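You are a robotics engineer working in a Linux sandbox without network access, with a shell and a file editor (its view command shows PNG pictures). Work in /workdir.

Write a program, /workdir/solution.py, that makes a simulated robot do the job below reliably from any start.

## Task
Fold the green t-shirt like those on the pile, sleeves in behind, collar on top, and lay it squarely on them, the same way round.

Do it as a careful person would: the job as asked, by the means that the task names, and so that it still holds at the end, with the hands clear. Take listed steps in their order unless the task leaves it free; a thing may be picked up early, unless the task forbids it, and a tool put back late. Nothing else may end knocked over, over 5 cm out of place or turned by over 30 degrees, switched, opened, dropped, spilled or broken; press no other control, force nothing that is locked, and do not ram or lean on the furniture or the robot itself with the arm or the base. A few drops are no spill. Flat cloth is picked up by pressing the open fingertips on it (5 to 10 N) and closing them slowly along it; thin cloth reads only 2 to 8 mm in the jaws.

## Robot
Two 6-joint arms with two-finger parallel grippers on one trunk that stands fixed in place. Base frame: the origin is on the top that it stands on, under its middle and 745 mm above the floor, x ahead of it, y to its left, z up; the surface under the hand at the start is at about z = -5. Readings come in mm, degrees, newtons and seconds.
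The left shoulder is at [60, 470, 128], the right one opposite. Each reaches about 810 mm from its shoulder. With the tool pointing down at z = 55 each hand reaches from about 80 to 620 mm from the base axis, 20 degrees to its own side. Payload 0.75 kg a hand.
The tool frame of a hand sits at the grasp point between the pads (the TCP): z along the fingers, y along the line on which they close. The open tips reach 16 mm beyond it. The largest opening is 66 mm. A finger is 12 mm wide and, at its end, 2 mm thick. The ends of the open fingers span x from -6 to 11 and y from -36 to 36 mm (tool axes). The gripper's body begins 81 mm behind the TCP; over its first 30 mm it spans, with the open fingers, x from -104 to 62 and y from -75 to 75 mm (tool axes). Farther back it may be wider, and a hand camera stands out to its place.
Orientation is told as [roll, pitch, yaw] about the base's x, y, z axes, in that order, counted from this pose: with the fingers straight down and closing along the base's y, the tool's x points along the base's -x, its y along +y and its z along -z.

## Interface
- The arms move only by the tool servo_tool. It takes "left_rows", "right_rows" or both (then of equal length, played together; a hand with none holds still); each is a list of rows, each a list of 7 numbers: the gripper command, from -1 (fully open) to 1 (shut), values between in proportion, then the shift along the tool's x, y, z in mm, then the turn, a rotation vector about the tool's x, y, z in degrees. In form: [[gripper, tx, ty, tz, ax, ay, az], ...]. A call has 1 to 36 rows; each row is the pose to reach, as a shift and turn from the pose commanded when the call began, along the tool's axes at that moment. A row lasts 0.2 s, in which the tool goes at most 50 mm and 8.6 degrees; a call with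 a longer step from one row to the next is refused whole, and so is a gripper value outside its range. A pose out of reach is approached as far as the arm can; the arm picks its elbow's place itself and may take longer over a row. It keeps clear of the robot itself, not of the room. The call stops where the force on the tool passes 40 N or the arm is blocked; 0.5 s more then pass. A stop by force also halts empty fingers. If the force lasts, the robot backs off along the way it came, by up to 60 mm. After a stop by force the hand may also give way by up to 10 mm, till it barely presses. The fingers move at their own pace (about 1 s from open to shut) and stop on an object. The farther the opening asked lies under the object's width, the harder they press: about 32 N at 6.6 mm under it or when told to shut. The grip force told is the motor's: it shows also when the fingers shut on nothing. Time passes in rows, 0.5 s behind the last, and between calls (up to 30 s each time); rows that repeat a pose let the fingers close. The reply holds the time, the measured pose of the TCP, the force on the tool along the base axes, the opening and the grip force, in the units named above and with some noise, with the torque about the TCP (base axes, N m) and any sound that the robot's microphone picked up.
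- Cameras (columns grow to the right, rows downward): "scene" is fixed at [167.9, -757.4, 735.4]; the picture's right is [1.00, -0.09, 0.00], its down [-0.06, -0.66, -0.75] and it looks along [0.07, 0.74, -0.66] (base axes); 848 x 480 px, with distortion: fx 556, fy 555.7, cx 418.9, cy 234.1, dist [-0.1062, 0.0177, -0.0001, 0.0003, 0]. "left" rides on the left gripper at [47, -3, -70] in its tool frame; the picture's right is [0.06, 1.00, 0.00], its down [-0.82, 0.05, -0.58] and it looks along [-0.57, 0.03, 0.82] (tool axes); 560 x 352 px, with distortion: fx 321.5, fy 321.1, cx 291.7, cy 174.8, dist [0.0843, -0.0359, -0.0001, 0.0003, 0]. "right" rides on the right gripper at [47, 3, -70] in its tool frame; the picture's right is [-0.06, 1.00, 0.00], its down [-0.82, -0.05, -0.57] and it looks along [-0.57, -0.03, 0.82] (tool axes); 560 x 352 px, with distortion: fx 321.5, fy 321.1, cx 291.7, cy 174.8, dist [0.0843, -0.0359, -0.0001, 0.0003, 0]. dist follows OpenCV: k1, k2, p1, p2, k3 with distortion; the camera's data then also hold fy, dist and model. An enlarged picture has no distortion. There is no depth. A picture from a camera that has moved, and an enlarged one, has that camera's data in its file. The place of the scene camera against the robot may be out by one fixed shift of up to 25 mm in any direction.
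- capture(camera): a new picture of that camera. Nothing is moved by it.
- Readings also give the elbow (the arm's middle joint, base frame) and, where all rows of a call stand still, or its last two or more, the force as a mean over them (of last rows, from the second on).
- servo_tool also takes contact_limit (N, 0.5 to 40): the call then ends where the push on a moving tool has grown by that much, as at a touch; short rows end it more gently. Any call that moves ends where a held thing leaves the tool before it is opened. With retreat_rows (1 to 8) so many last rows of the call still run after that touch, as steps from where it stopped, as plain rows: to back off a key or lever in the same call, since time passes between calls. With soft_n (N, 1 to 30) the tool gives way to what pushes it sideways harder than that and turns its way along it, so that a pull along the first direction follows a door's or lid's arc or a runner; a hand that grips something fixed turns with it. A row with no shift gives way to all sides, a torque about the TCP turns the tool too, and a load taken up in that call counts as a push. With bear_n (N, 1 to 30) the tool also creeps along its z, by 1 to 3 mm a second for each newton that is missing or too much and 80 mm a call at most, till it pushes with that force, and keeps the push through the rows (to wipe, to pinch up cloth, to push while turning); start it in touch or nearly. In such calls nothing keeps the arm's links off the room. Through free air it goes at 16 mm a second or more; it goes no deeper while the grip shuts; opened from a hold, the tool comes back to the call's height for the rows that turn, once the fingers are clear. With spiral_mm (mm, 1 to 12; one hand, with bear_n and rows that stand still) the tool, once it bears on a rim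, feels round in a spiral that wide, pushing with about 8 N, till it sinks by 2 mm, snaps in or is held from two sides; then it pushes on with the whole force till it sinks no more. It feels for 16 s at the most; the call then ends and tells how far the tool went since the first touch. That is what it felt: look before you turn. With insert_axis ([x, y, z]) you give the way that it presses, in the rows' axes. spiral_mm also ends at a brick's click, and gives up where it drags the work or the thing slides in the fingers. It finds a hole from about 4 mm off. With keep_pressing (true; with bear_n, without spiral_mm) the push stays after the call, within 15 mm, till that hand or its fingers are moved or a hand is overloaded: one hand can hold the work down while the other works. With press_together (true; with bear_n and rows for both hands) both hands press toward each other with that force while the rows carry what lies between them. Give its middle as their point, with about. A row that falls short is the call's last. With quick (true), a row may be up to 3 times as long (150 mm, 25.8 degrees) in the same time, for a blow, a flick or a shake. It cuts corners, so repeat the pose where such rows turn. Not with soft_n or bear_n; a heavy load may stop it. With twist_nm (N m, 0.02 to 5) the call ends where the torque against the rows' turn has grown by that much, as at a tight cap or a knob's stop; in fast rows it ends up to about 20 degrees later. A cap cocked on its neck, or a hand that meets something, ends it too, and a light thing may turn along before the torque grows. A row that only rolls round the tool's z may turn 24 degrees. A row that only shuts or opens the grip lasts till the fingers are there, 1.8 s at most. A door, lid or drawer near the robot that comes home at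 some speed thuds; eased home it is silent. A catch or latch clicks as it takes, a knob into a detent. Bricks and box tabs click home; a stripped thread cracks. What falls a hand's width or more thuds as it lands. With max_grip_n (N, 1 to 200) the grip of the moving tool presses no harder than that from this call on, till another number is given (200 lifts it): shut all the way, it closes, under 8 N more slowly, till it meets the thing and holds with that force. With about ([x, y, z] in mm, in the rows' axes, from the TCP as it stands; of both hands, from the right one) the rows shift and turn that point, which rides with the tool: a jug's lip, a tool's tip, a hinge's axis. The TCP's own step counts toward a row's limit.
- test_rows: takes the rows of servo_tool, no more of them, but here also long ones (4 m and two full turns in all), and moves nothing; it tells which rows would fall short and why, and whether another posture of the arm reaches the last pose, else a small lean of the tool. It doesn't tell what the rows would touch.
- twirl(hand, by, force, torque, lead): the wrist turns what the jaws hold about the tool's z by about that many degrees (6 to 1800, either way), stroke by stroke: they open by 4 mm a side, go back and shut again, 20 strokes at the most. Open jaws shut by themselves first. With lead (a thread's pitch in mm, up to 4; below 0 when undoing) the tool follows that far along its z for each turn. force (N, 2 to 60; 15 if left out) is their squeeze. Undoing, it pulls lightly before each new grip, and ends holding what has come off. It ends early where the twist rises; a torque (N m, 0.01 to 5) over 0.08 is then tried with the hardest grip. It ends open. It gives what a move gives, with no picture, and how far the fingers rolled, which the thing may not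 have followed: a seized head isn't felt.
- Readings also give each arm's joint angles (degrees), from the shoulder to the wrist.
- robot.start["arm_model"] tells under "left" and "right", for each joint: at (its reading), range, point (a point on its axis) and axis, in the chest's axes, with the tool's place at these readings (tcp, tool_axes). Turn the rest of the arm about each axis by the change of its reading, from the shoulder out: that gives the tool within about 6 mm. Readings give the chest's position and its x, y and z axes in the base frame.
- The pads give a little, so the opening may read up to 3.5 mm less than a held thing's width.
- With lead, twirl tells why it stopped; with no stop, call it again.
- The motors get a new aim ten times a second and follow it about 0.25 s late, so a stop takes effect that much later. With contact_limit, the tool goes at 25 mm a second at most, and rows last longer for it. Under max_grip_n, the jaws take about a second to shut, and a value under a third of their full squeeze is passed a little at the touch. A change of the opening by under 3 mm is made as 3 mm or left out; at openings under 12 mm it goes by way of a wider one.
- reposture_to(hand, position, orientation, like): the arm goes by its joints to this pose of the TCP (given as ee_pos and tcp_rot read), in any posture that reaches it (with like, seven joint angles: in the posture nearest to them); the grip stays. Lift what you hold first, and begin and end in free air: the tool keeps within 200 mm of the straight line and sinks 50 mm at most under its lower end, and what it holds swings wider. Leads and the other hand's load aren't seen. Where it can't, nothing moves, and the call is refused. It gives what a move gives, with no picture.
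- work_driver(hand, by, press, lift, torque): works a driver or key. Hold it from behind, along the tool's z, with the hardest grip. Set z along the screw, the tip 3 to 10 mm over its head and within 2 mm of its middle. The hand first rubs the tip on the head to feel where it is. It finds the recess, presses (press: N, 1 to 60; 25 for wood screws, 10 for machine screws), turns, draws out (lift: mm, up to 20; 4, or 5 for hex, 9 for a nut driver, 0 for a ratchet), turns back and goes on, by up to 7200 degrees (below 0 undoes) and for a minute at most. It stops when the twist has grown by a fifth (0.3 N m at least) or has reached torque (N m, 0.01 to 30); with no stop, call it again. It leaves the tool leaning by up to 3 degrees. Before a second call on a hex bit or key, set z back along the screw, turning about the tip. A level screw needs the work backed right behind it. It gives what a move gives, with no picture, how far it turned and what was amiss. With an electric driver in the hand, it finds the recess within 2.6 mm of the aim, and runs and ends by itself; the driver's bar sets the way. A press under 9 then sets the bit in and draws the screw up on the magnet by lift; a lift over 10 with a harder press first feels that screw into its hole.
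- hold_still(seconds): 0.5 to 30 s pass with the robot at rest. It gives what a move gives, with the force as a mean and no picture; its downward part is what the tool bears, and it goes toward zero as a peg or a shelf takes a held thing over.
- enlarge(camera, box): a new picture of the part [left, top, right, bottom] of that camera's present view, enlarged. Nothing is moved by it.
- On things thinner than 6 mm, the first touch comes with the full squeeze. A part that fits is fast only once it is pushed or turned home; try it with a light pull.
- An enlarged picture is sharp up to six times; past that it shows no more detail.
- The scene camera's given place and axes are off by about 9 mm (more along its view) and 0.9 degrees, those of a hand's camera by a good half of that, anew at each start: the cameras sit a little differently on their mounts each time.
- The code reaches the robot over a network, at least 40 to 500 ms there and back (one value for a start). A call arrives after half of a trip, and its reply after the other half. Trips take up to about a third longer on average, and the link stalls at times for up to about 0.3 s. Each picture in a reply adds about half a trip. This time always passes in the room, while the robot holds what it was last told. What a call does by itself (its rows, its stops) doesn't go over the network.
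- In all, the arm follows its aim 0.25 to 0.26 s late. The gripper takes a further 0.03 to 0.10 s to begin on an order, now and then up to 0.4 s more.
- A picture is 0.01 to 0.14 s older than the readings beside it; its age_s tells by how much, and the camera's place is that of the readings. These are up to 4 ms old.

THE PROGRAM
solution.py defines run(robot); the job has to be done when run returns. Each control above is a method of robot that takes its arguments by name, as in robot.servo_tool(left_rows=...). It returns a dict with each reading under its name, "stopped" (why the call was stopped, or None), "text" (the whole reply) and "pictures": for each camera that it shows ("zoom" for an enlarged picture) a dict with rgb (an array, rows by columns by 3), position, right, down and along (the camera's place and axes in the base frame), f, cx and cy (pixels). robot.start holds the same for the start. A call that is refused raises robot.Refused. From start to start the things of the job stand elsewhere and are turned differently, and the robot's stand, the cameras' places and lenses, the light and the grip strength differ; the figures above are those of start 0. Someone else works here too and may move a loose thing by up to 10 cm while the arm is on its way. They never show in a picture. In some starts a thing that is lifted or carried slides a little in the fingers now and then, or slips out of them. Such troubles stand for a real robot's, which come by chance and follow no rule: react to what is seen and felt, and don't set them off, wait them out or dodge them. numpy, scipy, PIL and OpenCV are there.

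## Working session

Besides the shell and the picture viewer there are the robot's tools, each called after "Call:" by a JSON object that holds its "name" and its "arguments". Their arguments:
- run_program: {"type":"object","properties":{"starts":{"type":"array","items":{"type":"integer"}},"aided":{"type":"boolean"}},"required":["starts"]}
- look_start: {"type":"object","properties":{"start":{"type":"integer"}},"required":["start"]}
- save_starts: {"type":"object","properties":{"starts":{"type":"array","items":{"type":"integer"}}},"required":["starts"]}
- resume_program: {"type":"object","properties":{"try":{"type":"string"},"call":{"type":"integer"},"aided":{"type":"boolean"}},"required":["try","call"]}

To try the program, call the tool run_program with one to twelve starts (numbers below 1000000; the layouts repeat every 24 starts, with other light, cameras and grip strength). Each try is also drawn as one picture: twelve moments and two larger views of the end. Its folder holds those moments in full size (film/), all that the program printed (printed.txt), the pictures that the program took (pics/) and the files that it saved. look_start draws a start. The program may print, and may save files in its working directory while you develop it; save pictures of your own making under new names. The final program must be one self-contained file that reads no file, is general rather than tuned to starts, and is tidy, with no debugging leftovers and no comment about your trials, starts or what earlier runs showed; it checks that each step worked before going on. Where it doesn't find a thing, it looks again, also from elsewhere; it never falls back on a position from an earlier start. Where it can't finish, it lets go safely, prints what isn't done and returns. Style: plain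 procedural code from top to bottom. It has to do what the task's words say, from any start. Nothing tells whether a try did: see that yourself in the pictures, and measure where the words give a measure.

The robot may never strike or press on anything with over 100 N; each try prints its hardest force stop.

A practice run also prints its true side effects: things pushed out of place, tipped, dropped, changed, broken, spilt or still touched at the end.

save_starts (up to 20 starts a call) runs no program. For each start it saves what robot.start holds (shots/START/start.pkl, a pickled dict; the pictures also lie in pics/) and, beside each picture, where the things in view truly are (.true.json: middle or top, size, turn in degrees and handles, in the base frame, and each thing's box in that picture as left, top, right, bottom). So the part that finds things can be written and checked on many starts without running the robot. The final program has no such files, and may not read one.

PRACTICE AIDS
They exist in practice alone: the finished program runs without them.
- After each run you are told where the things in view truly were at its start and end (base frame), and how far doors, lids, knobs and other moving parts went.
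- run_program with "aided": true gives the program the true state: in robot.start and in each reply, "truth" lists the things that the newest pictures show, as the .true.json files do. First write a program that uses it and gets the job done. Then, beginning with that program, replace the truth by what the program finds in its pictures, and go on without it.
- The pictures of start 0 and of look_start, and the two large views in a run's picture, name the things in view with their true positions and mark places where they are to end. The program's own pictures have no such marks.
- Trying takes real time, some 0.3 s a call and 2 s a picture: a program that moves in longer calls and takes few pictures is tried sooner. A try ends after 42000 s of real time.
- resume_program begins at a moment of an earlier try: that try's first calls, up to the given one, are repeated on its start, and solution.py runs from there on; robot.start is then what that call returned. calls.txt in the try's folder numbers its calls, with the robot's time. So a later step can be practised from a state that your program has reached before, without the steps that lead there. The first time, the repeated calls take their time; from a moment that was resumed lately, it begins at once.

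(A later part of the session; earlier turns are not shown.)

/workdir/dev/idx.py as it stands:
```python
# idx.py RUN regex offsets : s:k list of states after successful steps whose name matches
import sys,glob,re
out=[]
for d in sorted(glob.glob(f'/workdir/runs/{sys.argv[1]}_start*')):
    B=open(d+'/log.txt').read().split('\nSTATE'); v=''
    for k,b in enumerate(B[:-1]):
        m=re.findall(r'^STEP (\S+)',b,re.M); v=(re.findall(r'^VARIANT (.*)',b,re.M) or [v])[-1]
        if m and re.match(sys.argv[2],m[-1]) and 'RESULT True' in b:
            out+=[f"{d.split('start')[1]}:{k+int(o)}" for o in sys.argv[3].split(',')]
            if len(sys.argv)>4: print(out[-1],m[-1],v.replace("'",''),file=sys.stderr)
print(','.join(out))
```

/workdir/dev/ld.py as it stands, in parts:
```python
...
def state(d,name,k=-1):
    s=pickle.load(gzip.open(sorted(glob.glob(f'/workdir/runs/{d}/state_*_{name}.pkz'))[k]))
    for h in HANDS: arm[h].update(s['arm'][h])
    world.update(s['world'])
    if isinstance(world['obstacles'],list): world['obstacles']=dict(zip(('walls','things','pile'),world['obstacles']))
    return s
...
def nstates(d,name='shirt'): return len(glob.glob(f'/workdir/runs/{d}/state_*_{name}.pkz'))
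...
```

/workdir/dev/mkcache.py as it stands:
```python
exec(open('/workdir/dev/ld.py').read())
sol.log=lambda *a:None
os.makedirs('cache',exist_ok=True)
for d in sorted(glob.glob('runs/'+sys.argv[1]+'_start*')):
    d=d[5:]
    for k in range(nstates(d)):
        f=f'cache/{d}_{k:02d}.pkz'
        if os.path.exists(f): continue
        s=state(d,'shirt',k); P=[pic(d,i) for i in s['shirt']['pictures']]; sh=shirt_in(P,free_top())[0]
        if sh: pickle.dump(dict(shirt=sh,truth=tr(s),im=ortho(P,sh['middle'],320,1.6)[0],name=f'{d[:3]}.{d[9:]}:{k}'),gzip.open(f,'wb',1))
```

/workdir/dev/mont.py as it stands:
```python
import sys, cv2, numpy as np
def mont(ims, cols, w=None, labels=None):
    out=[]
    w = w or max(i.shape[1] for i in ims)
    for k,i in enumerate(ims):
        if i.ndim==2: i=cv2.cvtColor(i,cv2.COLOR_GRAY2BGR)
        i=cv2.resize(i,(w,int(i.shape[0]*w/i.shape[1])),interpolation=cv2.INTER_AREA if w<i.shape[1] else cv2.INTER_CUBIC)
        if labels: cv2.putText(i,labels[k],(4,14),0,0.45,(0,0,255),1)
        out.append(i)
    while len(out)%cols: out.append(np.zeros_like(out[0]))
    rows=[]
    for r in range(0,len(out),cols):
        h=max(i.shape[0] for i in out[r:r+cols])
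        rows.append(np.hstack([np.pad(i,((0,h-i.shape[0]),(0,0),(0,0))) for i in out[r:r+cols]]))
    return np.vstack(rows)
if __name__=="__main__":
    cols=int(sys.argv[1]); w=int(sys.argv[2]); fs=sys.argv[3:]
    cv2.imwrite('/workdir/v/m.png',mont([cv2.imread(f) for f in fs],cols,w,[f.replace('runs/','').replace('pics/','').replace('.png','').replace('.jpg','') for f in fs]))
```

```bash
cd /workdir; export OMP_NUM_THREADS=1; cat dev/ends.py; cat dev/t_chk.py; cat dev/t_st.py; grep -n "def log_fit" -A14 dev/dbg.py; ls runs/044_start98/film; for s in 98 100 101 103 105 109 111 116; do echo $s; grep -E "^(CHECK|ONPILE|FIT_|TRUE)" runs/044_start$s/log.txt | sed "s/'//g" | cut -c1-220; done
```

```text
# ends.py RUN : the check pictures after each transfer
exec(open('/workdir/dev/ld.py').read())
import subprocess
ims=[];lab=[]
A=sys.argv[2] if len(sys.argv)>2 else subprocess.check_output(f'python3 /workdir/dev/idx.py {sys.argv[1]} onto 0',shell=True,text=True).strip()
for n in A.split(','):
    s,k=n.split(':'); d=f'{sys.argv[1]}_start{s}'; st=state(d,'shirt',int(k)); P=[pic(d,i) for i in st['shirt']['pictures']]
    for p in (P+P)[:5]:
        c=project(p,above(world['pile'][0],45)[None])[0]; c=np.array(c).ravel()[:2]; ims.append(cv2.getRectSubPix(p['rgb'],(340,280),(float(c[0]),float(c[1])))); lab.append(n)
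show(ims,5,300,lab)
exec(open('/workdir/dev/ld.py').read())
for n in sys.argv[1].split(','):
    r,s,k=n.replace('.',':').split(':'); d=f'{r}_start{s}'; st=state(d,'shirt',int(k)); P=[pic(d,i) for i in st['shirt']['pictures']]; L=['']
    sol.log=lambda *a:L.append(f"{list(a[1].values())} {a[2]}"); print(n,round(misfit_on_pile(P),2),L[-1])
exec(open('/workdir/dev/ld.py').read())
sol.log=lambda *a:None
ims=[];lab=[]
for n in sys.argv[1].split(','):
    r,s,k=n.replace('.',':').split(':'); d=f'{r}_start{s}'; st=state(d,'shirt',int(k)); P=[pic(d,i) for i in st['shirt']['pictures']]; sh=st['shirt']
    onp='eggs' not in sh; fr=world['pile'] if onp else (sh['middle'],sh['eggs'][1])
    u=np.mgrid[150:-150:-2.,130:-130:-2.].transpose(1,2,0); h=relief(P,placed(u,*fr))
    im=cv2.applyColorMap(np.uint8(np.minimum((h+41*(not onp))*2.3,255)),cv2.COLORMAP_TURBO)[...,::-1].copy(); im[h==0]=0
    cv2.rectangle(im,(65-47,75-57),(65+47,75+57),(255,255,255),1)
    for q in seen_from(np.array(tr(st)['corners'])[:,:2],*fr) if st['truth'] else (): cv2.circle(im,(int(65-q[1]/2),int(75-q[0]/2)),2,(255,0,255),-1)
    ims.append(im); lab.append(n)
show(ims,int(sys.argv[2]),int(sys.argv[3]),lab)
62:def log_fit():
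63-    t, p = truth(), truth("folded green t-shirt")
64-    if t and p:
65-        o, a = np.array(p["centre"][:2]), p["yaw"] + 90; a += 180 * (abs(wrap(a - world["pile"][1])) > 90)
66-        log("TRUE corners", seen_from(np.array(t["corners"])[:, :2], o, a).round().tolist(), "neck", seen_from(np.array(t["neck"][:2]), o, a).round(), "top", t["top_z"] - p["foot_top_z"][1], "pile", p["centre"], p["yaw"])
67-
68-
00_0s.png
01_48s.png
02_106s.png
03_152s.png
04_253s.png
05_427s.png
06_659s.png
07_858s.png
08_1056s.png
09_1238s.png
10_1523s.png
11_1881s.png
98
TRUE corners [[83.0, -63.0], [119.0, 66.0], [-162.0, 115.0], [-88.0, -74.0]] neck [106.  33.] top 41.0 pile [94.0, -242.0, 27.0] -96.0
CHECK {sticks out: 3.81, falls short: 0.72, not square: 0.7, lumpy: 0.06, askew: 0.38, off the middle: 0.53} [-41.5 -33.5  14.5]
TRUE corners [[93.0, -102.0], [101.0, 93.0], [-104.0, 82.0], [-97.0, -106.0]] neck [117.  -1.] top 44.0 pile [94.0, -242.0, 27.0] -96.0
CHECK {sticks out: 0.58, falls short: 0.33, not square: 0.04, lumpy: 0.0, askew: 0.2, off the middle: 0.51} [ 6.5  4.5 -7.5]
100
TRUE corners [[91.0, -98.0], [103.0, 77.0], [-110.0, 74.0], [-98.0, -86.0]] neck [108.  -9.] top 50.0 pile [198.0, -208.0, 25.0] -90.0
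CHECK {sticks out: 1.35, falls short: 0.33, not square: 0.0, lumpy: 0.0, askew: 0.24, off the middle: 0.81} [ 4.5  6.5 -5.5]
TRUE corners [[93.0, -92.0], [94.0, 92.0], [-105.0, 83.0], [-93.0, -102.0]] neck [109.  -3.] top 49.0 pile [199.0, -208.0, 25.0] -90.0
CHECK {sticks out: 1.5, falls short: 0.42, not square: 0.0, lumpy: 0.0, askew: 0.07, off the middle: 0.43} [ 8.5  4.5 -5.5]
101
TRUE corners [[92.0, 97.0], [-107.0, 80.0], [-98.0, -90.0], [93.0, -63.0]] neck [99. 25.] top 46.0 pile [170.0, -216.0, 27.0] -99.0
CHECK {sticks out: 0.27, falls short: 0.35, not square: 0.0, lumpy: 0.02, askew: 0.7, off the middle: 0.11} [6.5 6.5 0.5]
103
TRUE corners [[98.0, -78.0], [90.0, 99.0], [-101.0, 84.0], [-95.0, -88.0]] neck [105.   3.] top 50.0 pile [166.0, -179.0, 29.0] -85.0
CHECK {sticks out: 0.42, falls short: 0.72, not square: 0.01, lumpy: 0.2, askew: 0.03, off the middle: 0.33} [14.5 -3.5  0.5]
105
TRUE corners [[105.0, -86.0], [94.0, 98.0], [-104.0, 85.0], [-93.0, -97.0]] neck [111.  20.] top 46.0 pile [165.0, -208.0, 28.0] -88.0
CHECK {sticks out: 0.58, falls short: 0.23, not square: 0.01, lumpy: 0.02, askew: 0.37, off the middle: 0.13} [ 4.5  2.5 -1.5]
109
TRUE corners [[100.0, -98.0], [99.0, 100.0], [-110.0, 86.0], [-97.0, -110.0]] neck [114.  14.] top 45.0 pile [127.0, -259.0, 31.0] -108.0
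CHECK {sticks out: 1.65, falls short: 0.12, not square: 0.0, lumpy: 0.0, askew: 0.36, off the middle: 0.48} [  0.5   2.5 -11.5]
111
TRUE corners [[89.0, -104.0], [88.0, 89.0], [-113.0, 60.0], [-94.0, -100.0]] neck [104. -20.] top 52.0 pile [102.0, -215.0, 26.0] -69.0
CHECK {sticks out: 0.73, falls short: 0.12, not square: 0.05, lumpy: 0.0, askew: 0.32, off the middle: 0.85} [ 0.5  2.5 -7.5]
116
TRUE corners [[100.0, -79.0], [102.0, 82.0], [-136.0, 73.0], [-73.0, -107.0]] neck [ 97. -15.] top 55.0 pile [-15.0, -210.0, 30.0] -76.0
CHECK {sticks out: 1.96, falls short: -0.07, not square: 0.0, lumpy: 0.03, askew: 0.25, off the middle: 0.54} [-23.5  -1.5  -9.5]
```

```bash
cd /workdir; export OMP_NUM_THREADS=1; A=$(python3 dev/idx.py 044 onto 0); echo $A; python3 - <<'EOF'
exec(open('/workdir/dev/ld.py').read())
im=cv2.imread('runs/044_start98/film.png'); print(im.shape)
EOF
python3 dev/t_st.py $(echo $A | sed -E 's/([0-9]+:)/044.\1/g') 5 330
```

```text
100:7,100:38,101:10,103:20,105:12,109:27,111:13,116:24,98:18,98:31
(1000, 1280, 3)
```

View /workdir/v/m.png

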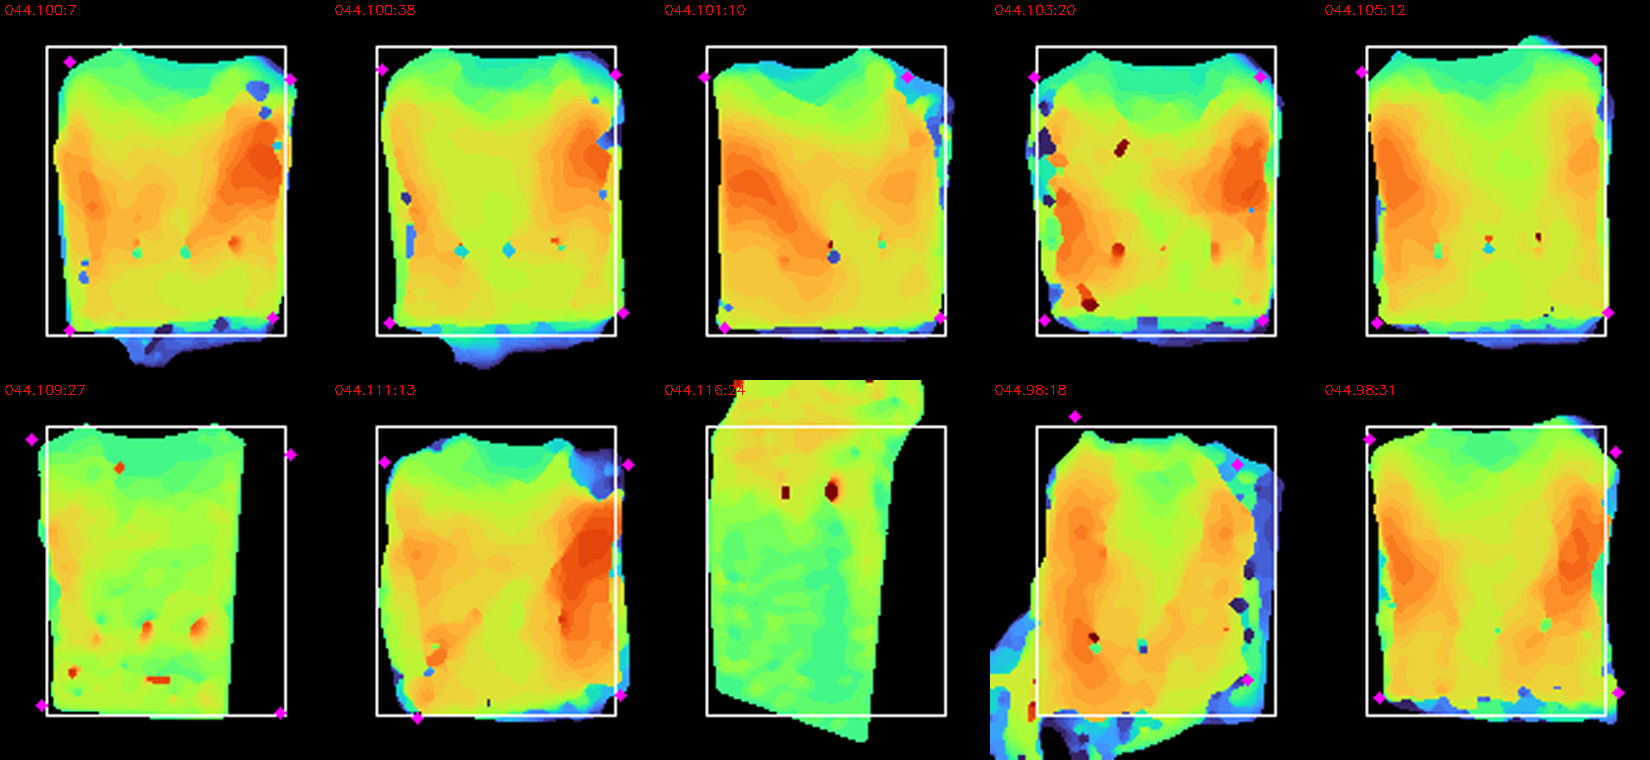

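```bash
cd /workdir; export OMP_NUM_THREADS=1; cat dev/idx.py; sed -i 's/(P+P)\[:5\]/(P+P)[:6]/; s/show(ims,5,300/show(ims,6,280/' dev/ends.py; python3 - <<'EOF'
exec(open('/workdir/dev/ld.py').read())
for s in (109,116):
    d=f'044_start{s}'; print(s,[k for k in range(20,nstates(d)) if 'eggs' not in state(d,'shirt',k)['shirt']])
print(sorted(glob.glob('runs/044_start109/state*'))[:3])
EOF
python3 dev/ends.py 044 100:7,100:38,101:10
```

```text
# idx.py RUN regex offsets : s:k list of states after successful steps whose name matches
import sys,glob,re
out=[]
for d in sorted(glob.glob(f'/workdir/runs/{sys.argv[1]}_start*')):
    B=open(d+'/log.txt').read().split('\nSTATE'); v=''
    for k,b in enumerate(B[:-1]):
        m=re.findall(r'^STEP (\S+)',b,re.M); v=(re.findall(r'^VARIANT (.*)',b,re.M) or [v])[-1]
        if m and re.match(sys.argv[2],m[-1]) and 'RESULT True' in b:
            out+=[f"{d.split('start')[1]}:{k+int(o)}" for o in sys.argv[3].split(',')]
            if len(sys.argv)>4: print(out[-1],m[-1],v.replace("'",''),file=sys.stderr)
print(','.join(out))
109 [28]
116 [26]
['runs/044_start109/state_094_shirt.pkz', 'runs/044_start109/state_1012_shirt.pkz', 'runs/044_start109/state_112_shirt.pkz']
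```

View /workdir/v/m.png

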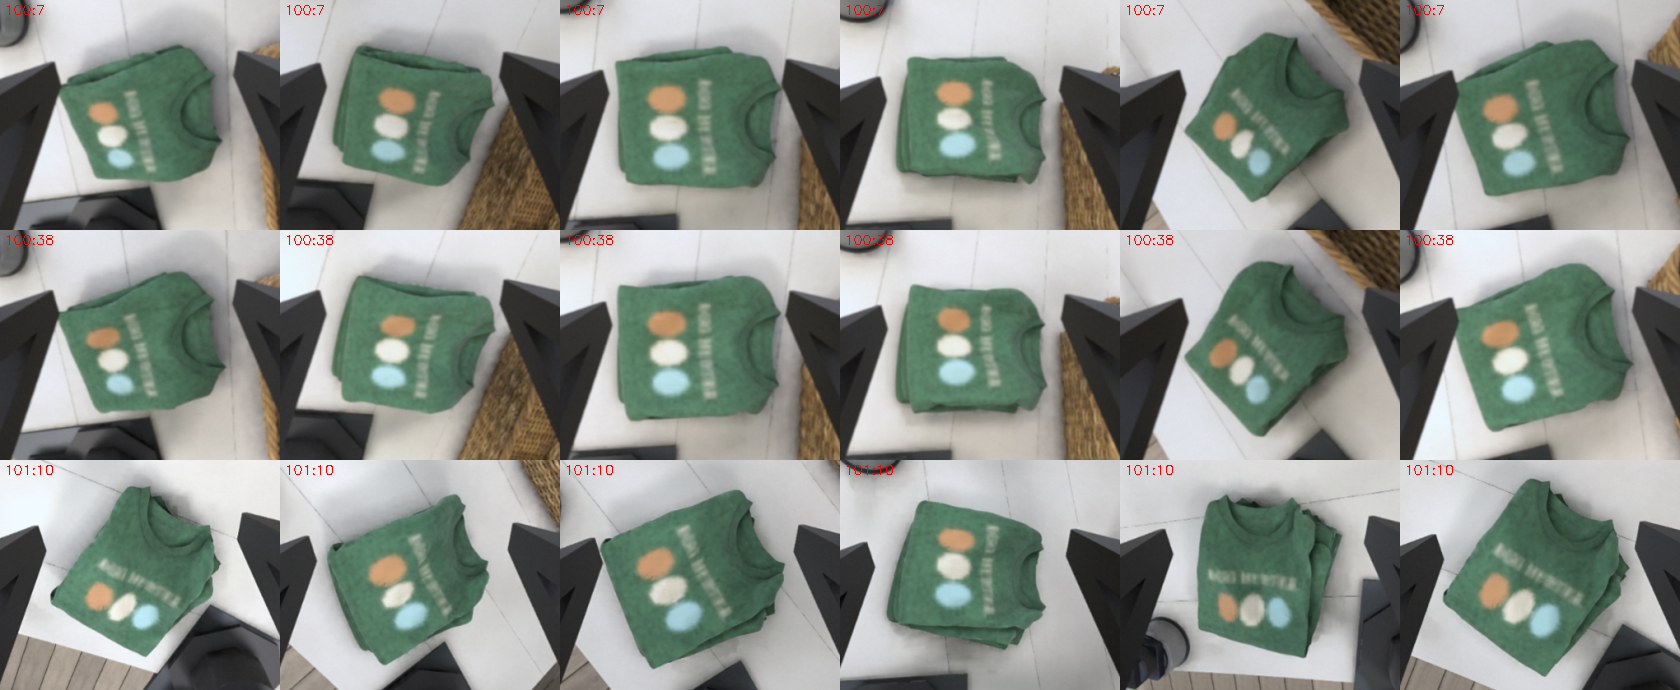

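```bash
cd /workdir; export OMP_NUM_THREADS=1; pkill -f mkcache; for d in runs/044_start*; do for f in $d/state_???_*; do mv $f ${f/state_/state_0}; done; done; grep -n "state_" dev/dbg.py; sed -i 's/state_{\(.*\):03d}/state_{\1:04d}/' dev/dbg.py; grep -n "state_" dev/dbg.py; (timeout 1500 python3 dev/mkcache.py 044 > /tmp/mc.txt 2>&1 &); cat dev/up.py; A=$(python3 dev/idx.py 044 inhalf -1,0); echo $A; python3 dev/up.py 044 $(echo $A | cut -d, -f1-44) 11 160 250
```

```text
34:    pickle.dump(dict(arm=arm, world=world, calls=DBG["calls"], time=link["reply"]["time_s"], truth=DBG.get("truth"), **slim(extra)), gzip.open(f"state_{DBG['calls']:03d}_{name}.pkz", "wb", 1))
34:    pickle.dump(dict(arm=arm, world=world, calls=DBG["calls"], time=link["reply"]["time_s"], truth=DBG.get("truth"), **slim(extra)), gzip.open(f"state_{DBG['calls']:04d}_{name}.pkz", "wb", 1))
# up.py RUN s:k,... cols w half : states turned upright by the print, with a 189x229 box and 50 mm ticks
exec(open('/workdir/dev/ld.py').read())
sol.log=lambda *a:None
run,items,cols,w,half=sys.argv[1:6]; w=int(w); half=int(half); ims=[];lab=[]
for n in items.split(','):
    s,k=n.split(':'); d=f'{run}_start{s}'; st=state(d,'shirt',int(k)); P=[pic(d,i) for i in st['shirt']['pictures']]; t=tr(st) if st['truth'] else None
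    onp=norm(st['shirt']['middle']-world['pile'][0])<70; sh=st['shirt']
    o,a=world['pile'] if onp else (sh['middle'],sh['eggs'][1] if sh.get('eggs') else bearing(t['neck'][:2]-sh['middle']) if t else 0)
    res=2*half/w; im,px=ortho(P,o,half*1.5,res,50 if onp else 12); c=im.shape[0]/2
    for ch,p in zip('hHsSn',t['own_corners']+[t['neck']] if t else []): cv2.circle(im,px(p),2,(255,0,0),-1); cv2.putText(im,ch,px(p),0,0.4,(255,0,0),1)
    M=cv2.getRotationMatrix2D((c,c),-float(a),1); M[:,2]+=w/2-c; im=cv2.warpAffine(im,M,(w,w))
    b=(PILE_SIZE[::-1]/2/res).astype(int); cv2.rectangle(im,tuple((w//2-b).tolist()),tuple((w//2+b).tolist()),(255,255,0),1)
    ims.append(im); lab.append(f'{n} {t["top_z"]-world["table"] if t else 0:.0f}')
show(ims,int(cols),w,lab)
100:5,100:6,100:23,100:24,100:36,100:37,101:8,101:9,103:6,103:7,103:10,103:11,103:14,103:15,103:18,103:19,105:10,105:11,108:11,108:12,109:25,109:26,109:38,109:39,111:7,111:8,111:11,111:12,116:6,116:7,116:16,116:17,116:22,116:23,119:5,119:6,119:32,119:33,98:15,98:16,98:25,98:26,98:29,98:30
```

View /workdir/v/m.png

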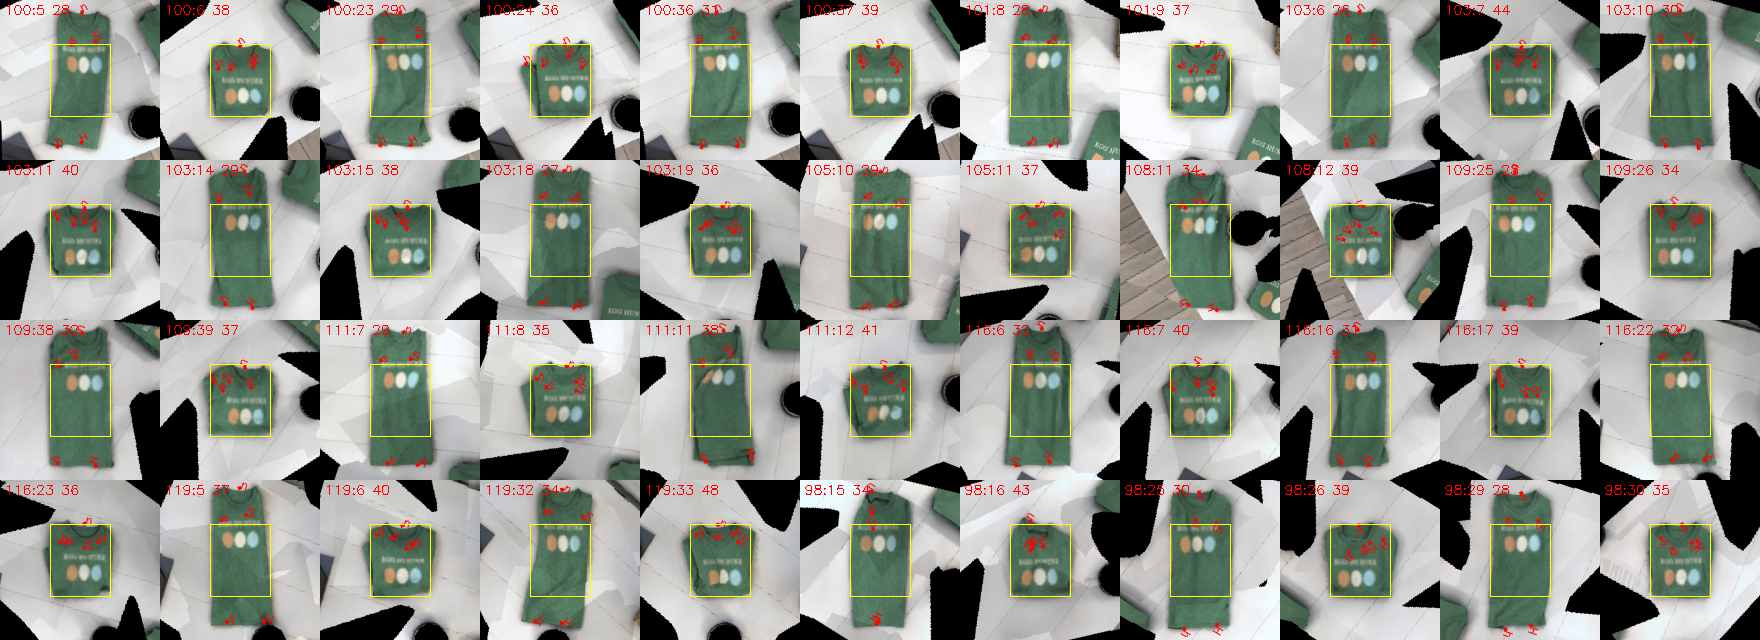

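```bash
cd /workdir; export OMP_NUM_THREADS=1; A=103:7,103:11,111:8,116:7,119:6,98:26; python3 dev/up.py 044 $A 6 290 150; cp v/m.png v/m1.png; python3 dev/t_st.py $(echo $A | sed -E 's/([0-9]+:)/044.\1/g') 6 290; python3 -c "
import cv2,numpy as np
a,b=cv2.imread('v/m1.png'),cv2.imread('v/m.png'); cv2.imwrite('v/m.png',np.vstack([a,b]))"
```

```text
(no output)
```

View /workdir/v/m.png

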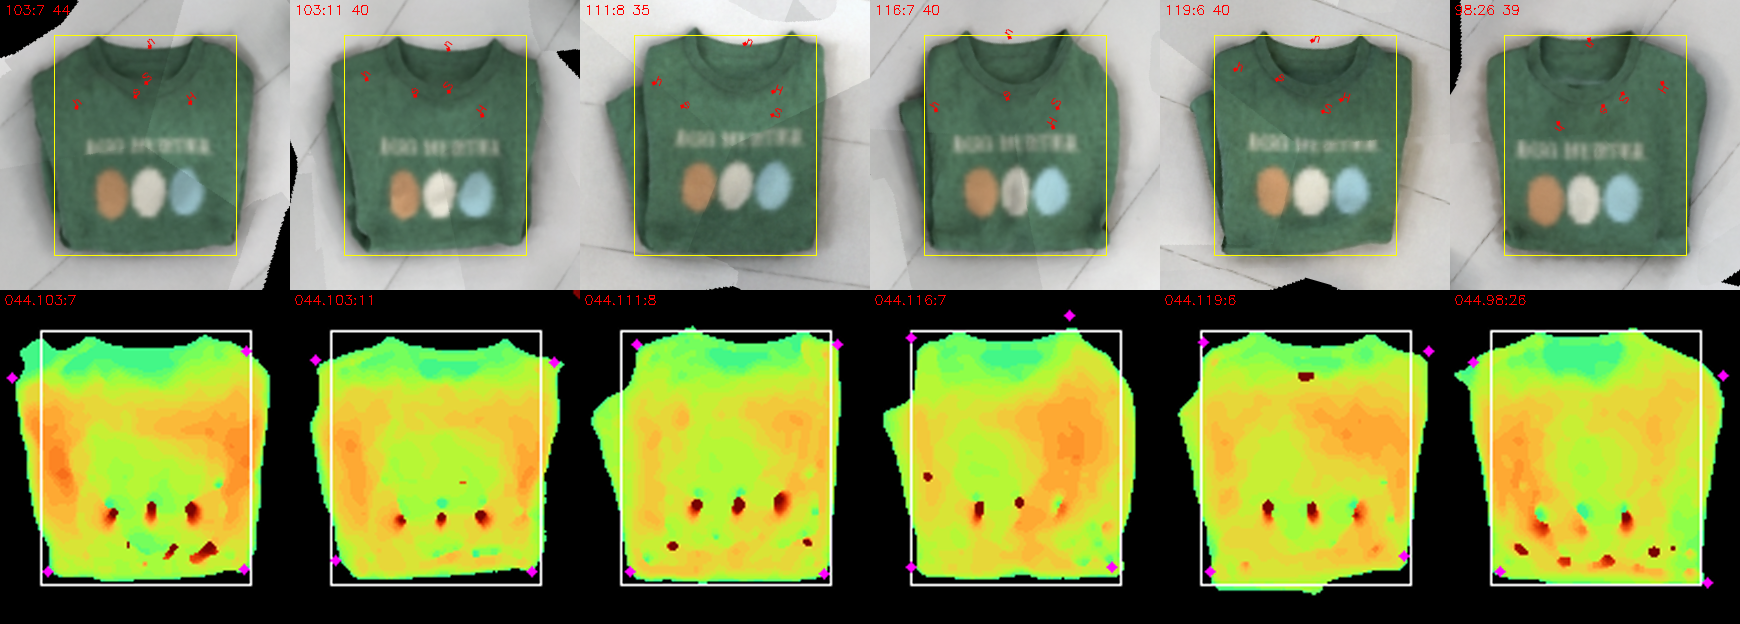

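```bash
cd /workdir; export OMP_NUM_THREADS=1; python3 - <<'EOF'
exec(open('/workdir/dev/ld.py').read())
st=state('044_start103','shirt',20)
for t in st['truth']:
    if 'shirt' in t['name']: print(t)
ims=[]
for s in (98,101,103,105,111,100):
    im=cv2.imread(f'runs/044_start{s}/film.png'); ims.append(im[-400:])
cv2.imwrite('v/m.png',cv2.resize(np.vstack([np.hstack(ims[i:i+2]) for i in (0,2,4)]),None,fx=.72,fy=.72,interpolation=cv2.INTER_AREA))
EOF
```

```text
{'name': 'green t-shirt', 'centre': [159.0, -175.0, 56.0], 'corners': [[270.0, -248.0, 43.0], [247.0, -73.0, 46.0], [58.0, -104.0, 61.0], [79.0, -275.0, 50.0]], 'top_z': 89.0, 'own_corners': [[209.0, -107.0, 41.0], [201.0, -236.0, 41.0], [208.0, -126.0, 59.0], [207.0, -199.0, 55.0]], 'lies_open': 0.28, 'neck': [270.0, -167.0, 41.0]}
{'name': 'folded green t-shirt', 'centre': [166.0, -179.0, 29.0], 'size': [189.0, 229.0, 21.0], 'yaw': -85.0, 'tilt': 0, 'foot_top_z': [19.0, 39.0]}
{'name': 'folded green t-shirt', 'centre': [168.0, -185.0, 8.0], 'size': [189.0, 229.0, 21.0], 'yaw': -87.0, 'tilt': 0, 'foot_top_z': [-5.0, 20.0]}
```

View /workdir/v/m.png

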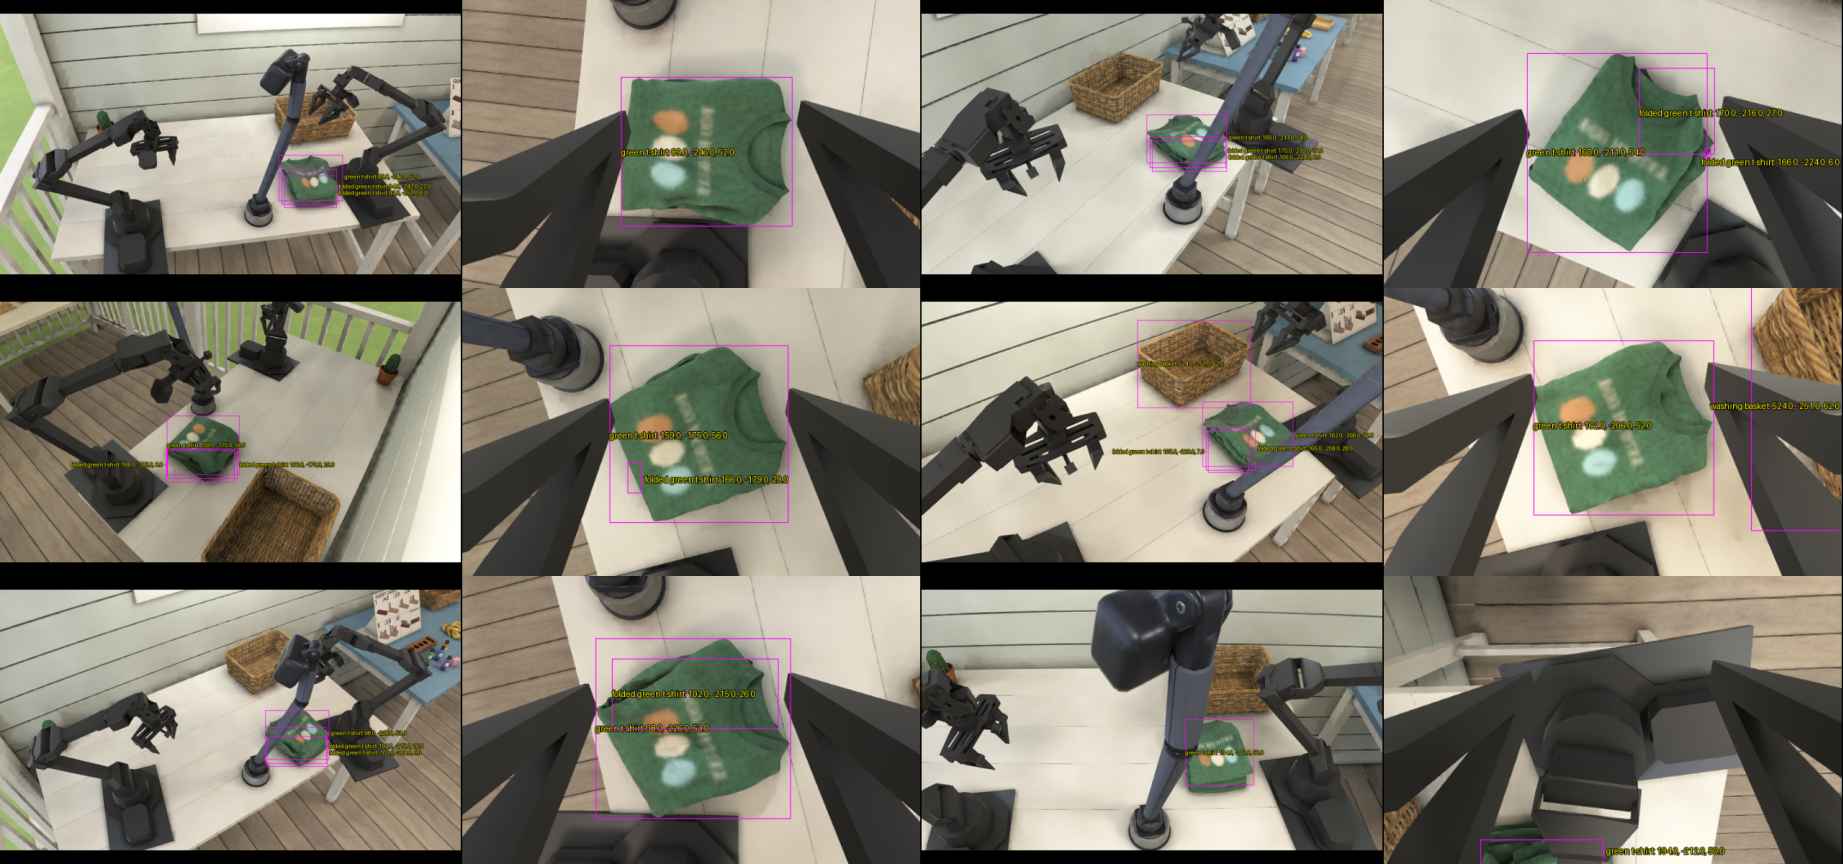

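```bash
cd /workdir; export OMP_NUM_THREADS=1; cat dev/seq.py; while pgrep -f mkcache.py >/dev/null; do sleep 5; done; tail -3 /tmp/mc.txt; python3 dev/seq.py 044 119:0-33 9 205
```

```text
# seq.py RUN s:a-b,... cols w : states with the pinches made on them (arrow = lean), labelled with the step that follows
exec(open('/workdir/dev/ld.py').read())
import re
ims=[];lab=[]
for n in sys.argv[2].split(','):
    d,r=n.split(':'); r=[int(x) for x in r.split('-')]; B=open(f'runs/{sys.argv[1]}_start{d}/log.txt').read().split('\nSTATE')
    for k in range(r[0],r[-1]+1):
        for c in cached(f'{sys.argv[1]}_start{d}_{k:02d}'):
            im=marks(c)
            for l in re.findall(r'^PLAN.*',B[k+1],re.M):
                for h,v in re.findall(r'([lr]) \[(.*?)\]',l):
                    v=np.array(v.split(),float); cv2.line(im,c['px'](v[:2]-20*heading(v[3])),c['px'](v[:2]+20*heading(v[3])),(255,255,255),2)
            ims.append(im); lab.append(f"{d}:{k} A{c['shirt']['area']//1000} >{' '.join(re.findall(r'^STEP (.+) ',B[k+1],re.M))}")
show(ims,int(sys.argv[3]),int(sys.argv[4]),lab)
```

View /workdir/v/m.png

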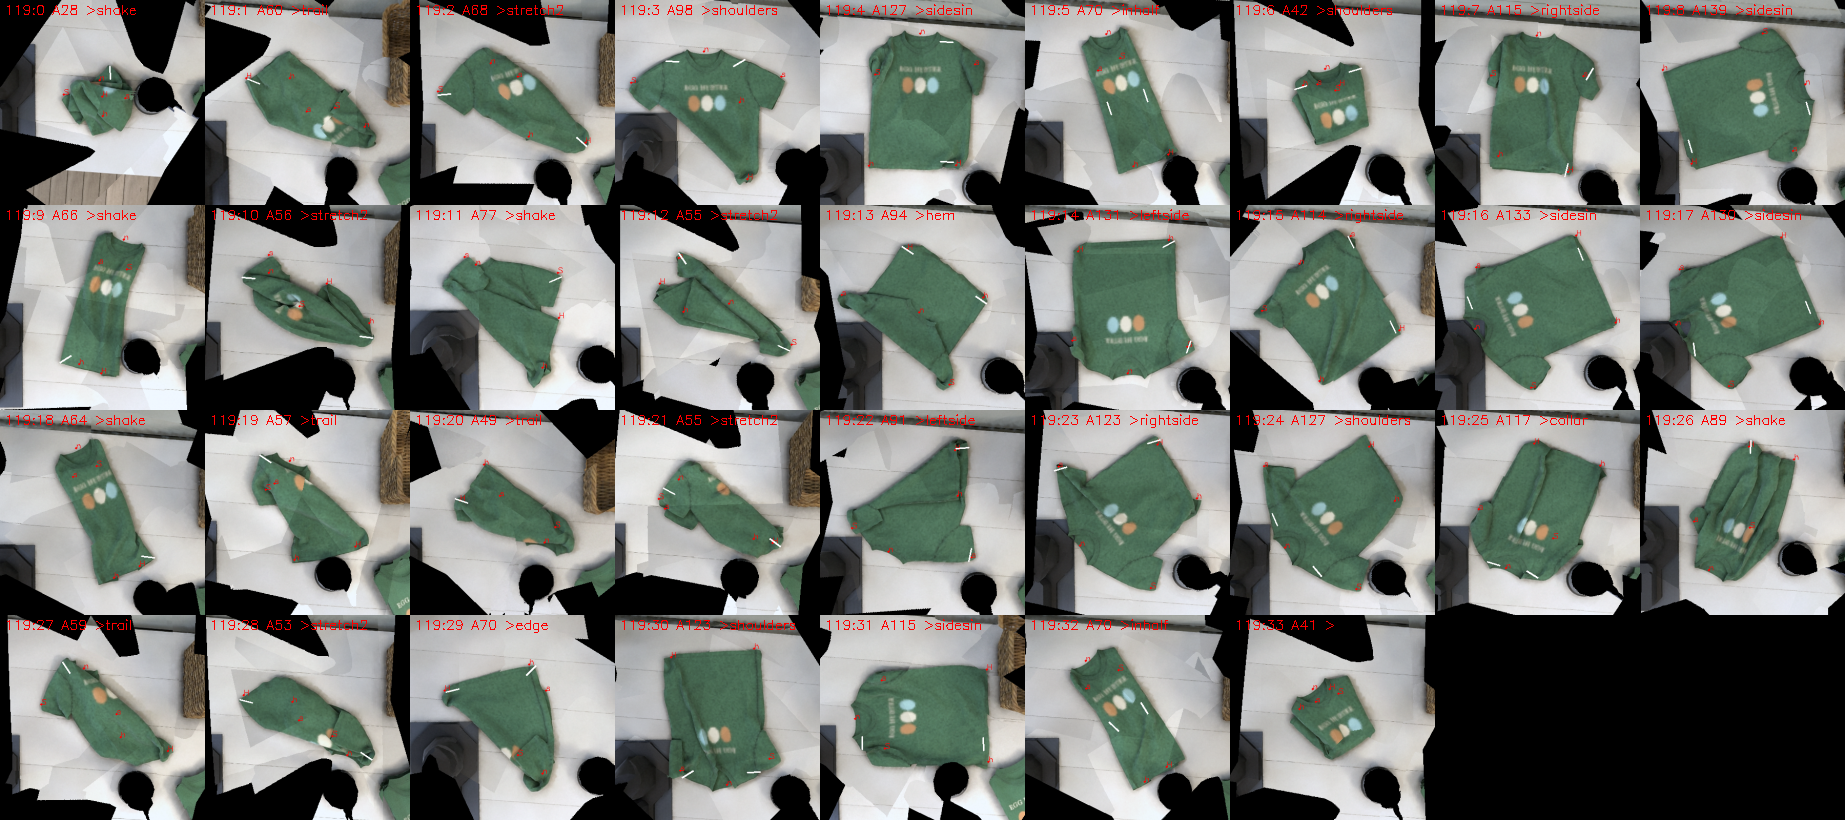

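```bash
cd /workdir; export OMP_NUM_THREADS=1; timeout 500 python3 dev/strips.py 044 | cut -c1-200
```

```text
00:5 flat [292,309] edges [[-8,151],[10,159],[-4,154]] egg 83 lean [0,0][0,0] [0,0][-1,-20] flare 39 grip [26.1,26.3] [-20,-20,30,30]
00:16 flat [311,308] edges [[-7,172],[18,176],[-4,158]] egg 0 lean [0,0][0,0] [0,0][-1,-20]
00:23 flat [298,308] edges [[-11,169],[8,155],[-9,148]] egg 85 lean [0,0][0,0] [0,0][-1,-20] flare 52 grip [25.7,25.9] [-20,-20,30,30]
00:29 flat [305,307] edges [[-6,155],[7,152],[-9,132]] egg 87 lean [0,0][0,0] [0,0][-1,-20]
00:36 flat [302,315] edges [[-11,164],[7,168],[2,163]] egg 84 lean [0,0][0,0] [0,0][-1,-20] flare 35 grip [25.9,25.7] [-20,-20,30,30]
01:8 flat [291,313] edges [[-16,163],[-11,151],[-14,144]] egg 63 lean [0,0][0,0] [0,0][0,-10] flare 30 grip [25.8,25.8] [30,30,-30,-30]
03:6 flat [274,310] edges [[-9,163],[-9,163],[-8,157]] egg 74 lean [0,0][0,0] [0,0][-1,-20] flare 58 grip [26.0,26.5] [-30,-30,30,30]
03:10 flat [292,314] edges [[-11,178],[-6,154],[-9,157]] egg 77 lean [0,0][0,0] [10,2][10,2] flare 51 grip [26.3,25.7] [30,30,-30,-30]
03:14 flat [308,312] edges [[-14,171],[-6,161],[-6,160]] egg 66 lean [0,0][0,0] [10,0][10,0] flare 45 grip [26.0,26.0] [30,30,-30,-30]
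03:18 flat [307,299] edges [[-19,167],[-14,151],[-10,154]] egg 65 lean [0,0][0,0] [0,0][0,-10] flare 37 grip [26.3,26.0] [30,30,-30,-30]
05:6 flat [313,314] edges [[-14,177],[-10,172],[-8,167]] egg 65 lean [0,0][0,0] [20,-1][20,-1]
05:10 flat [306,305] edges [[-18,162],[-10,161],[-11,159]] egg 80 lean [0,0][0,0] [0,0][0,0] flare 26 grip [25.6,26.2] [30,30,-30,-30]
08:11 flat [207,221] edges [[-21,124],[-17,171],[-13,169]] egg 72 lean [0,0][0,0] [0,0][0,0] flare 27 grip [26.4,25.7] [-20,-20,-30,-30]
08:19 flat [187,221] edges [[-18,118],[-4,177],[-7,175]] egg 78 lean [0,0][0,0] [0,0][0,0]
09:14 flat [302,309] edges [[-13,168],[-4,155],[-9,158]] egg 63 lean [0,0][0,0] [0,0][0,0]
09:25 flat [282,310] edges [[-5,172],[-5,175],[-11,165]] egg 68 lean [0,0][0,0] [-30,1][-30,1] flare 26 grip [26.6,25.6] [-30,-30,30,30]
09:38 flat [299,315] edges [[-15,177],[-13,173],[-15,163]] egg 62 lean [0,0][0,0] [0,0][0,0] flare 37 grip [26.2,26.2] [20,20,-30,-30]
11:7 flat [303,311] edges [[-14,177],[-8,159],[-13,153]] egg 71 lean [0,0][0,0] [0,0][0,0] flare 53 grip [25.8,26.0] [30,30,-30,-30]
11:11 flat [288,305] edges [[-10,177],[1,157],[-5,147]] egg 78 lean [0,0][0,0] [0,0][0,0] flare 30 grip [26.4,26.4] [30,30,-30,-30]
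16:6 flat [308,319] edges [[-11,185],[-7,169],[-4,170]] egg 80 lean [0,0][0,0] [10,0][10,-10] flare 50 grip [25.8,26.2] [-30,-30,30,30]
16:10 flat [311,316] edges [[-9,158],[0,153],[1,139]] egg 0 lean [0,0][0,0] [10,-3][10,-3]
16:16 flat [290,309] edges [[-5,171],[9,155],[-7,144]] egg 76 lean [-10,0][-10,0] [10,0][15,-9] flare 45 grip [26.2,25.8] [-30,-29,30,30]
16:22 flat [293,302] edges [[-19,167],[-13,165],[-12,154]] egg 64 lean [0,0][0,0] [0,0][0,0] flare 29 grip [25.6,26.2] [30,30,-20,-20]
16:31 flat [292,306] edges [[-15,148],[3,153],[3,146]] egg 74 lean [0,0][0,0] [19,-6][13,-25]
16:38 flat [311,316] edges [[-15,123],[36,133],[-12,133]] egg 0 lean [10,0][10,-10] [0,0][0,-10]
19:5 flat [304,306] edges [[-19,165],[-14,150],[-10,143]] egg 66 lean [0,0][0,0] [20,-1][20,-1] flare 65 grip [25.5,25.5] [30,30,-20,-20]
19:9 flat [320,322] edges [[-16,163],[4,153],[-11,138]] egg 73 lean [-10,0][-1,-17] [30,-1][30,-11]
19:18 flat [318,315] edges [[-3,179],[7,161],[-8,152]] egg 91 lean [0,0][0,-10] [39,9][39,9]
19:32 flat [269,304] edges [[-5,181],[11,169],[0,160]] egg 87 lean [0,0][0,-10] [0,0][0,0] flare 53 grip [26.2,25.5] [-30,-30,29,29]
98:15 flat [275,302] edges [[-8,152],[-3,170],[-6,161]] egg 87 lean [0,0][0,0] [-29,-7][-29,-7] flare 19 grip [26.1,26.6] [30,30,-30,-30]
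98:25 flat [296,288] edges [[-13,172],[-6,178],[-9,172]] egg 71 lean [0,0][0,0] [0,0][0,0] flare 38 grip [25.9,26.4] [-30,-30,30,30]
98:29 flat [296,295] edges [[-15,157],[-4,169],[-6,169]] egg 84 lean [0,0][0,0] [0,0][0,0] flare 23 grip [25.8,25.9] [-30,-20,30,30]
```

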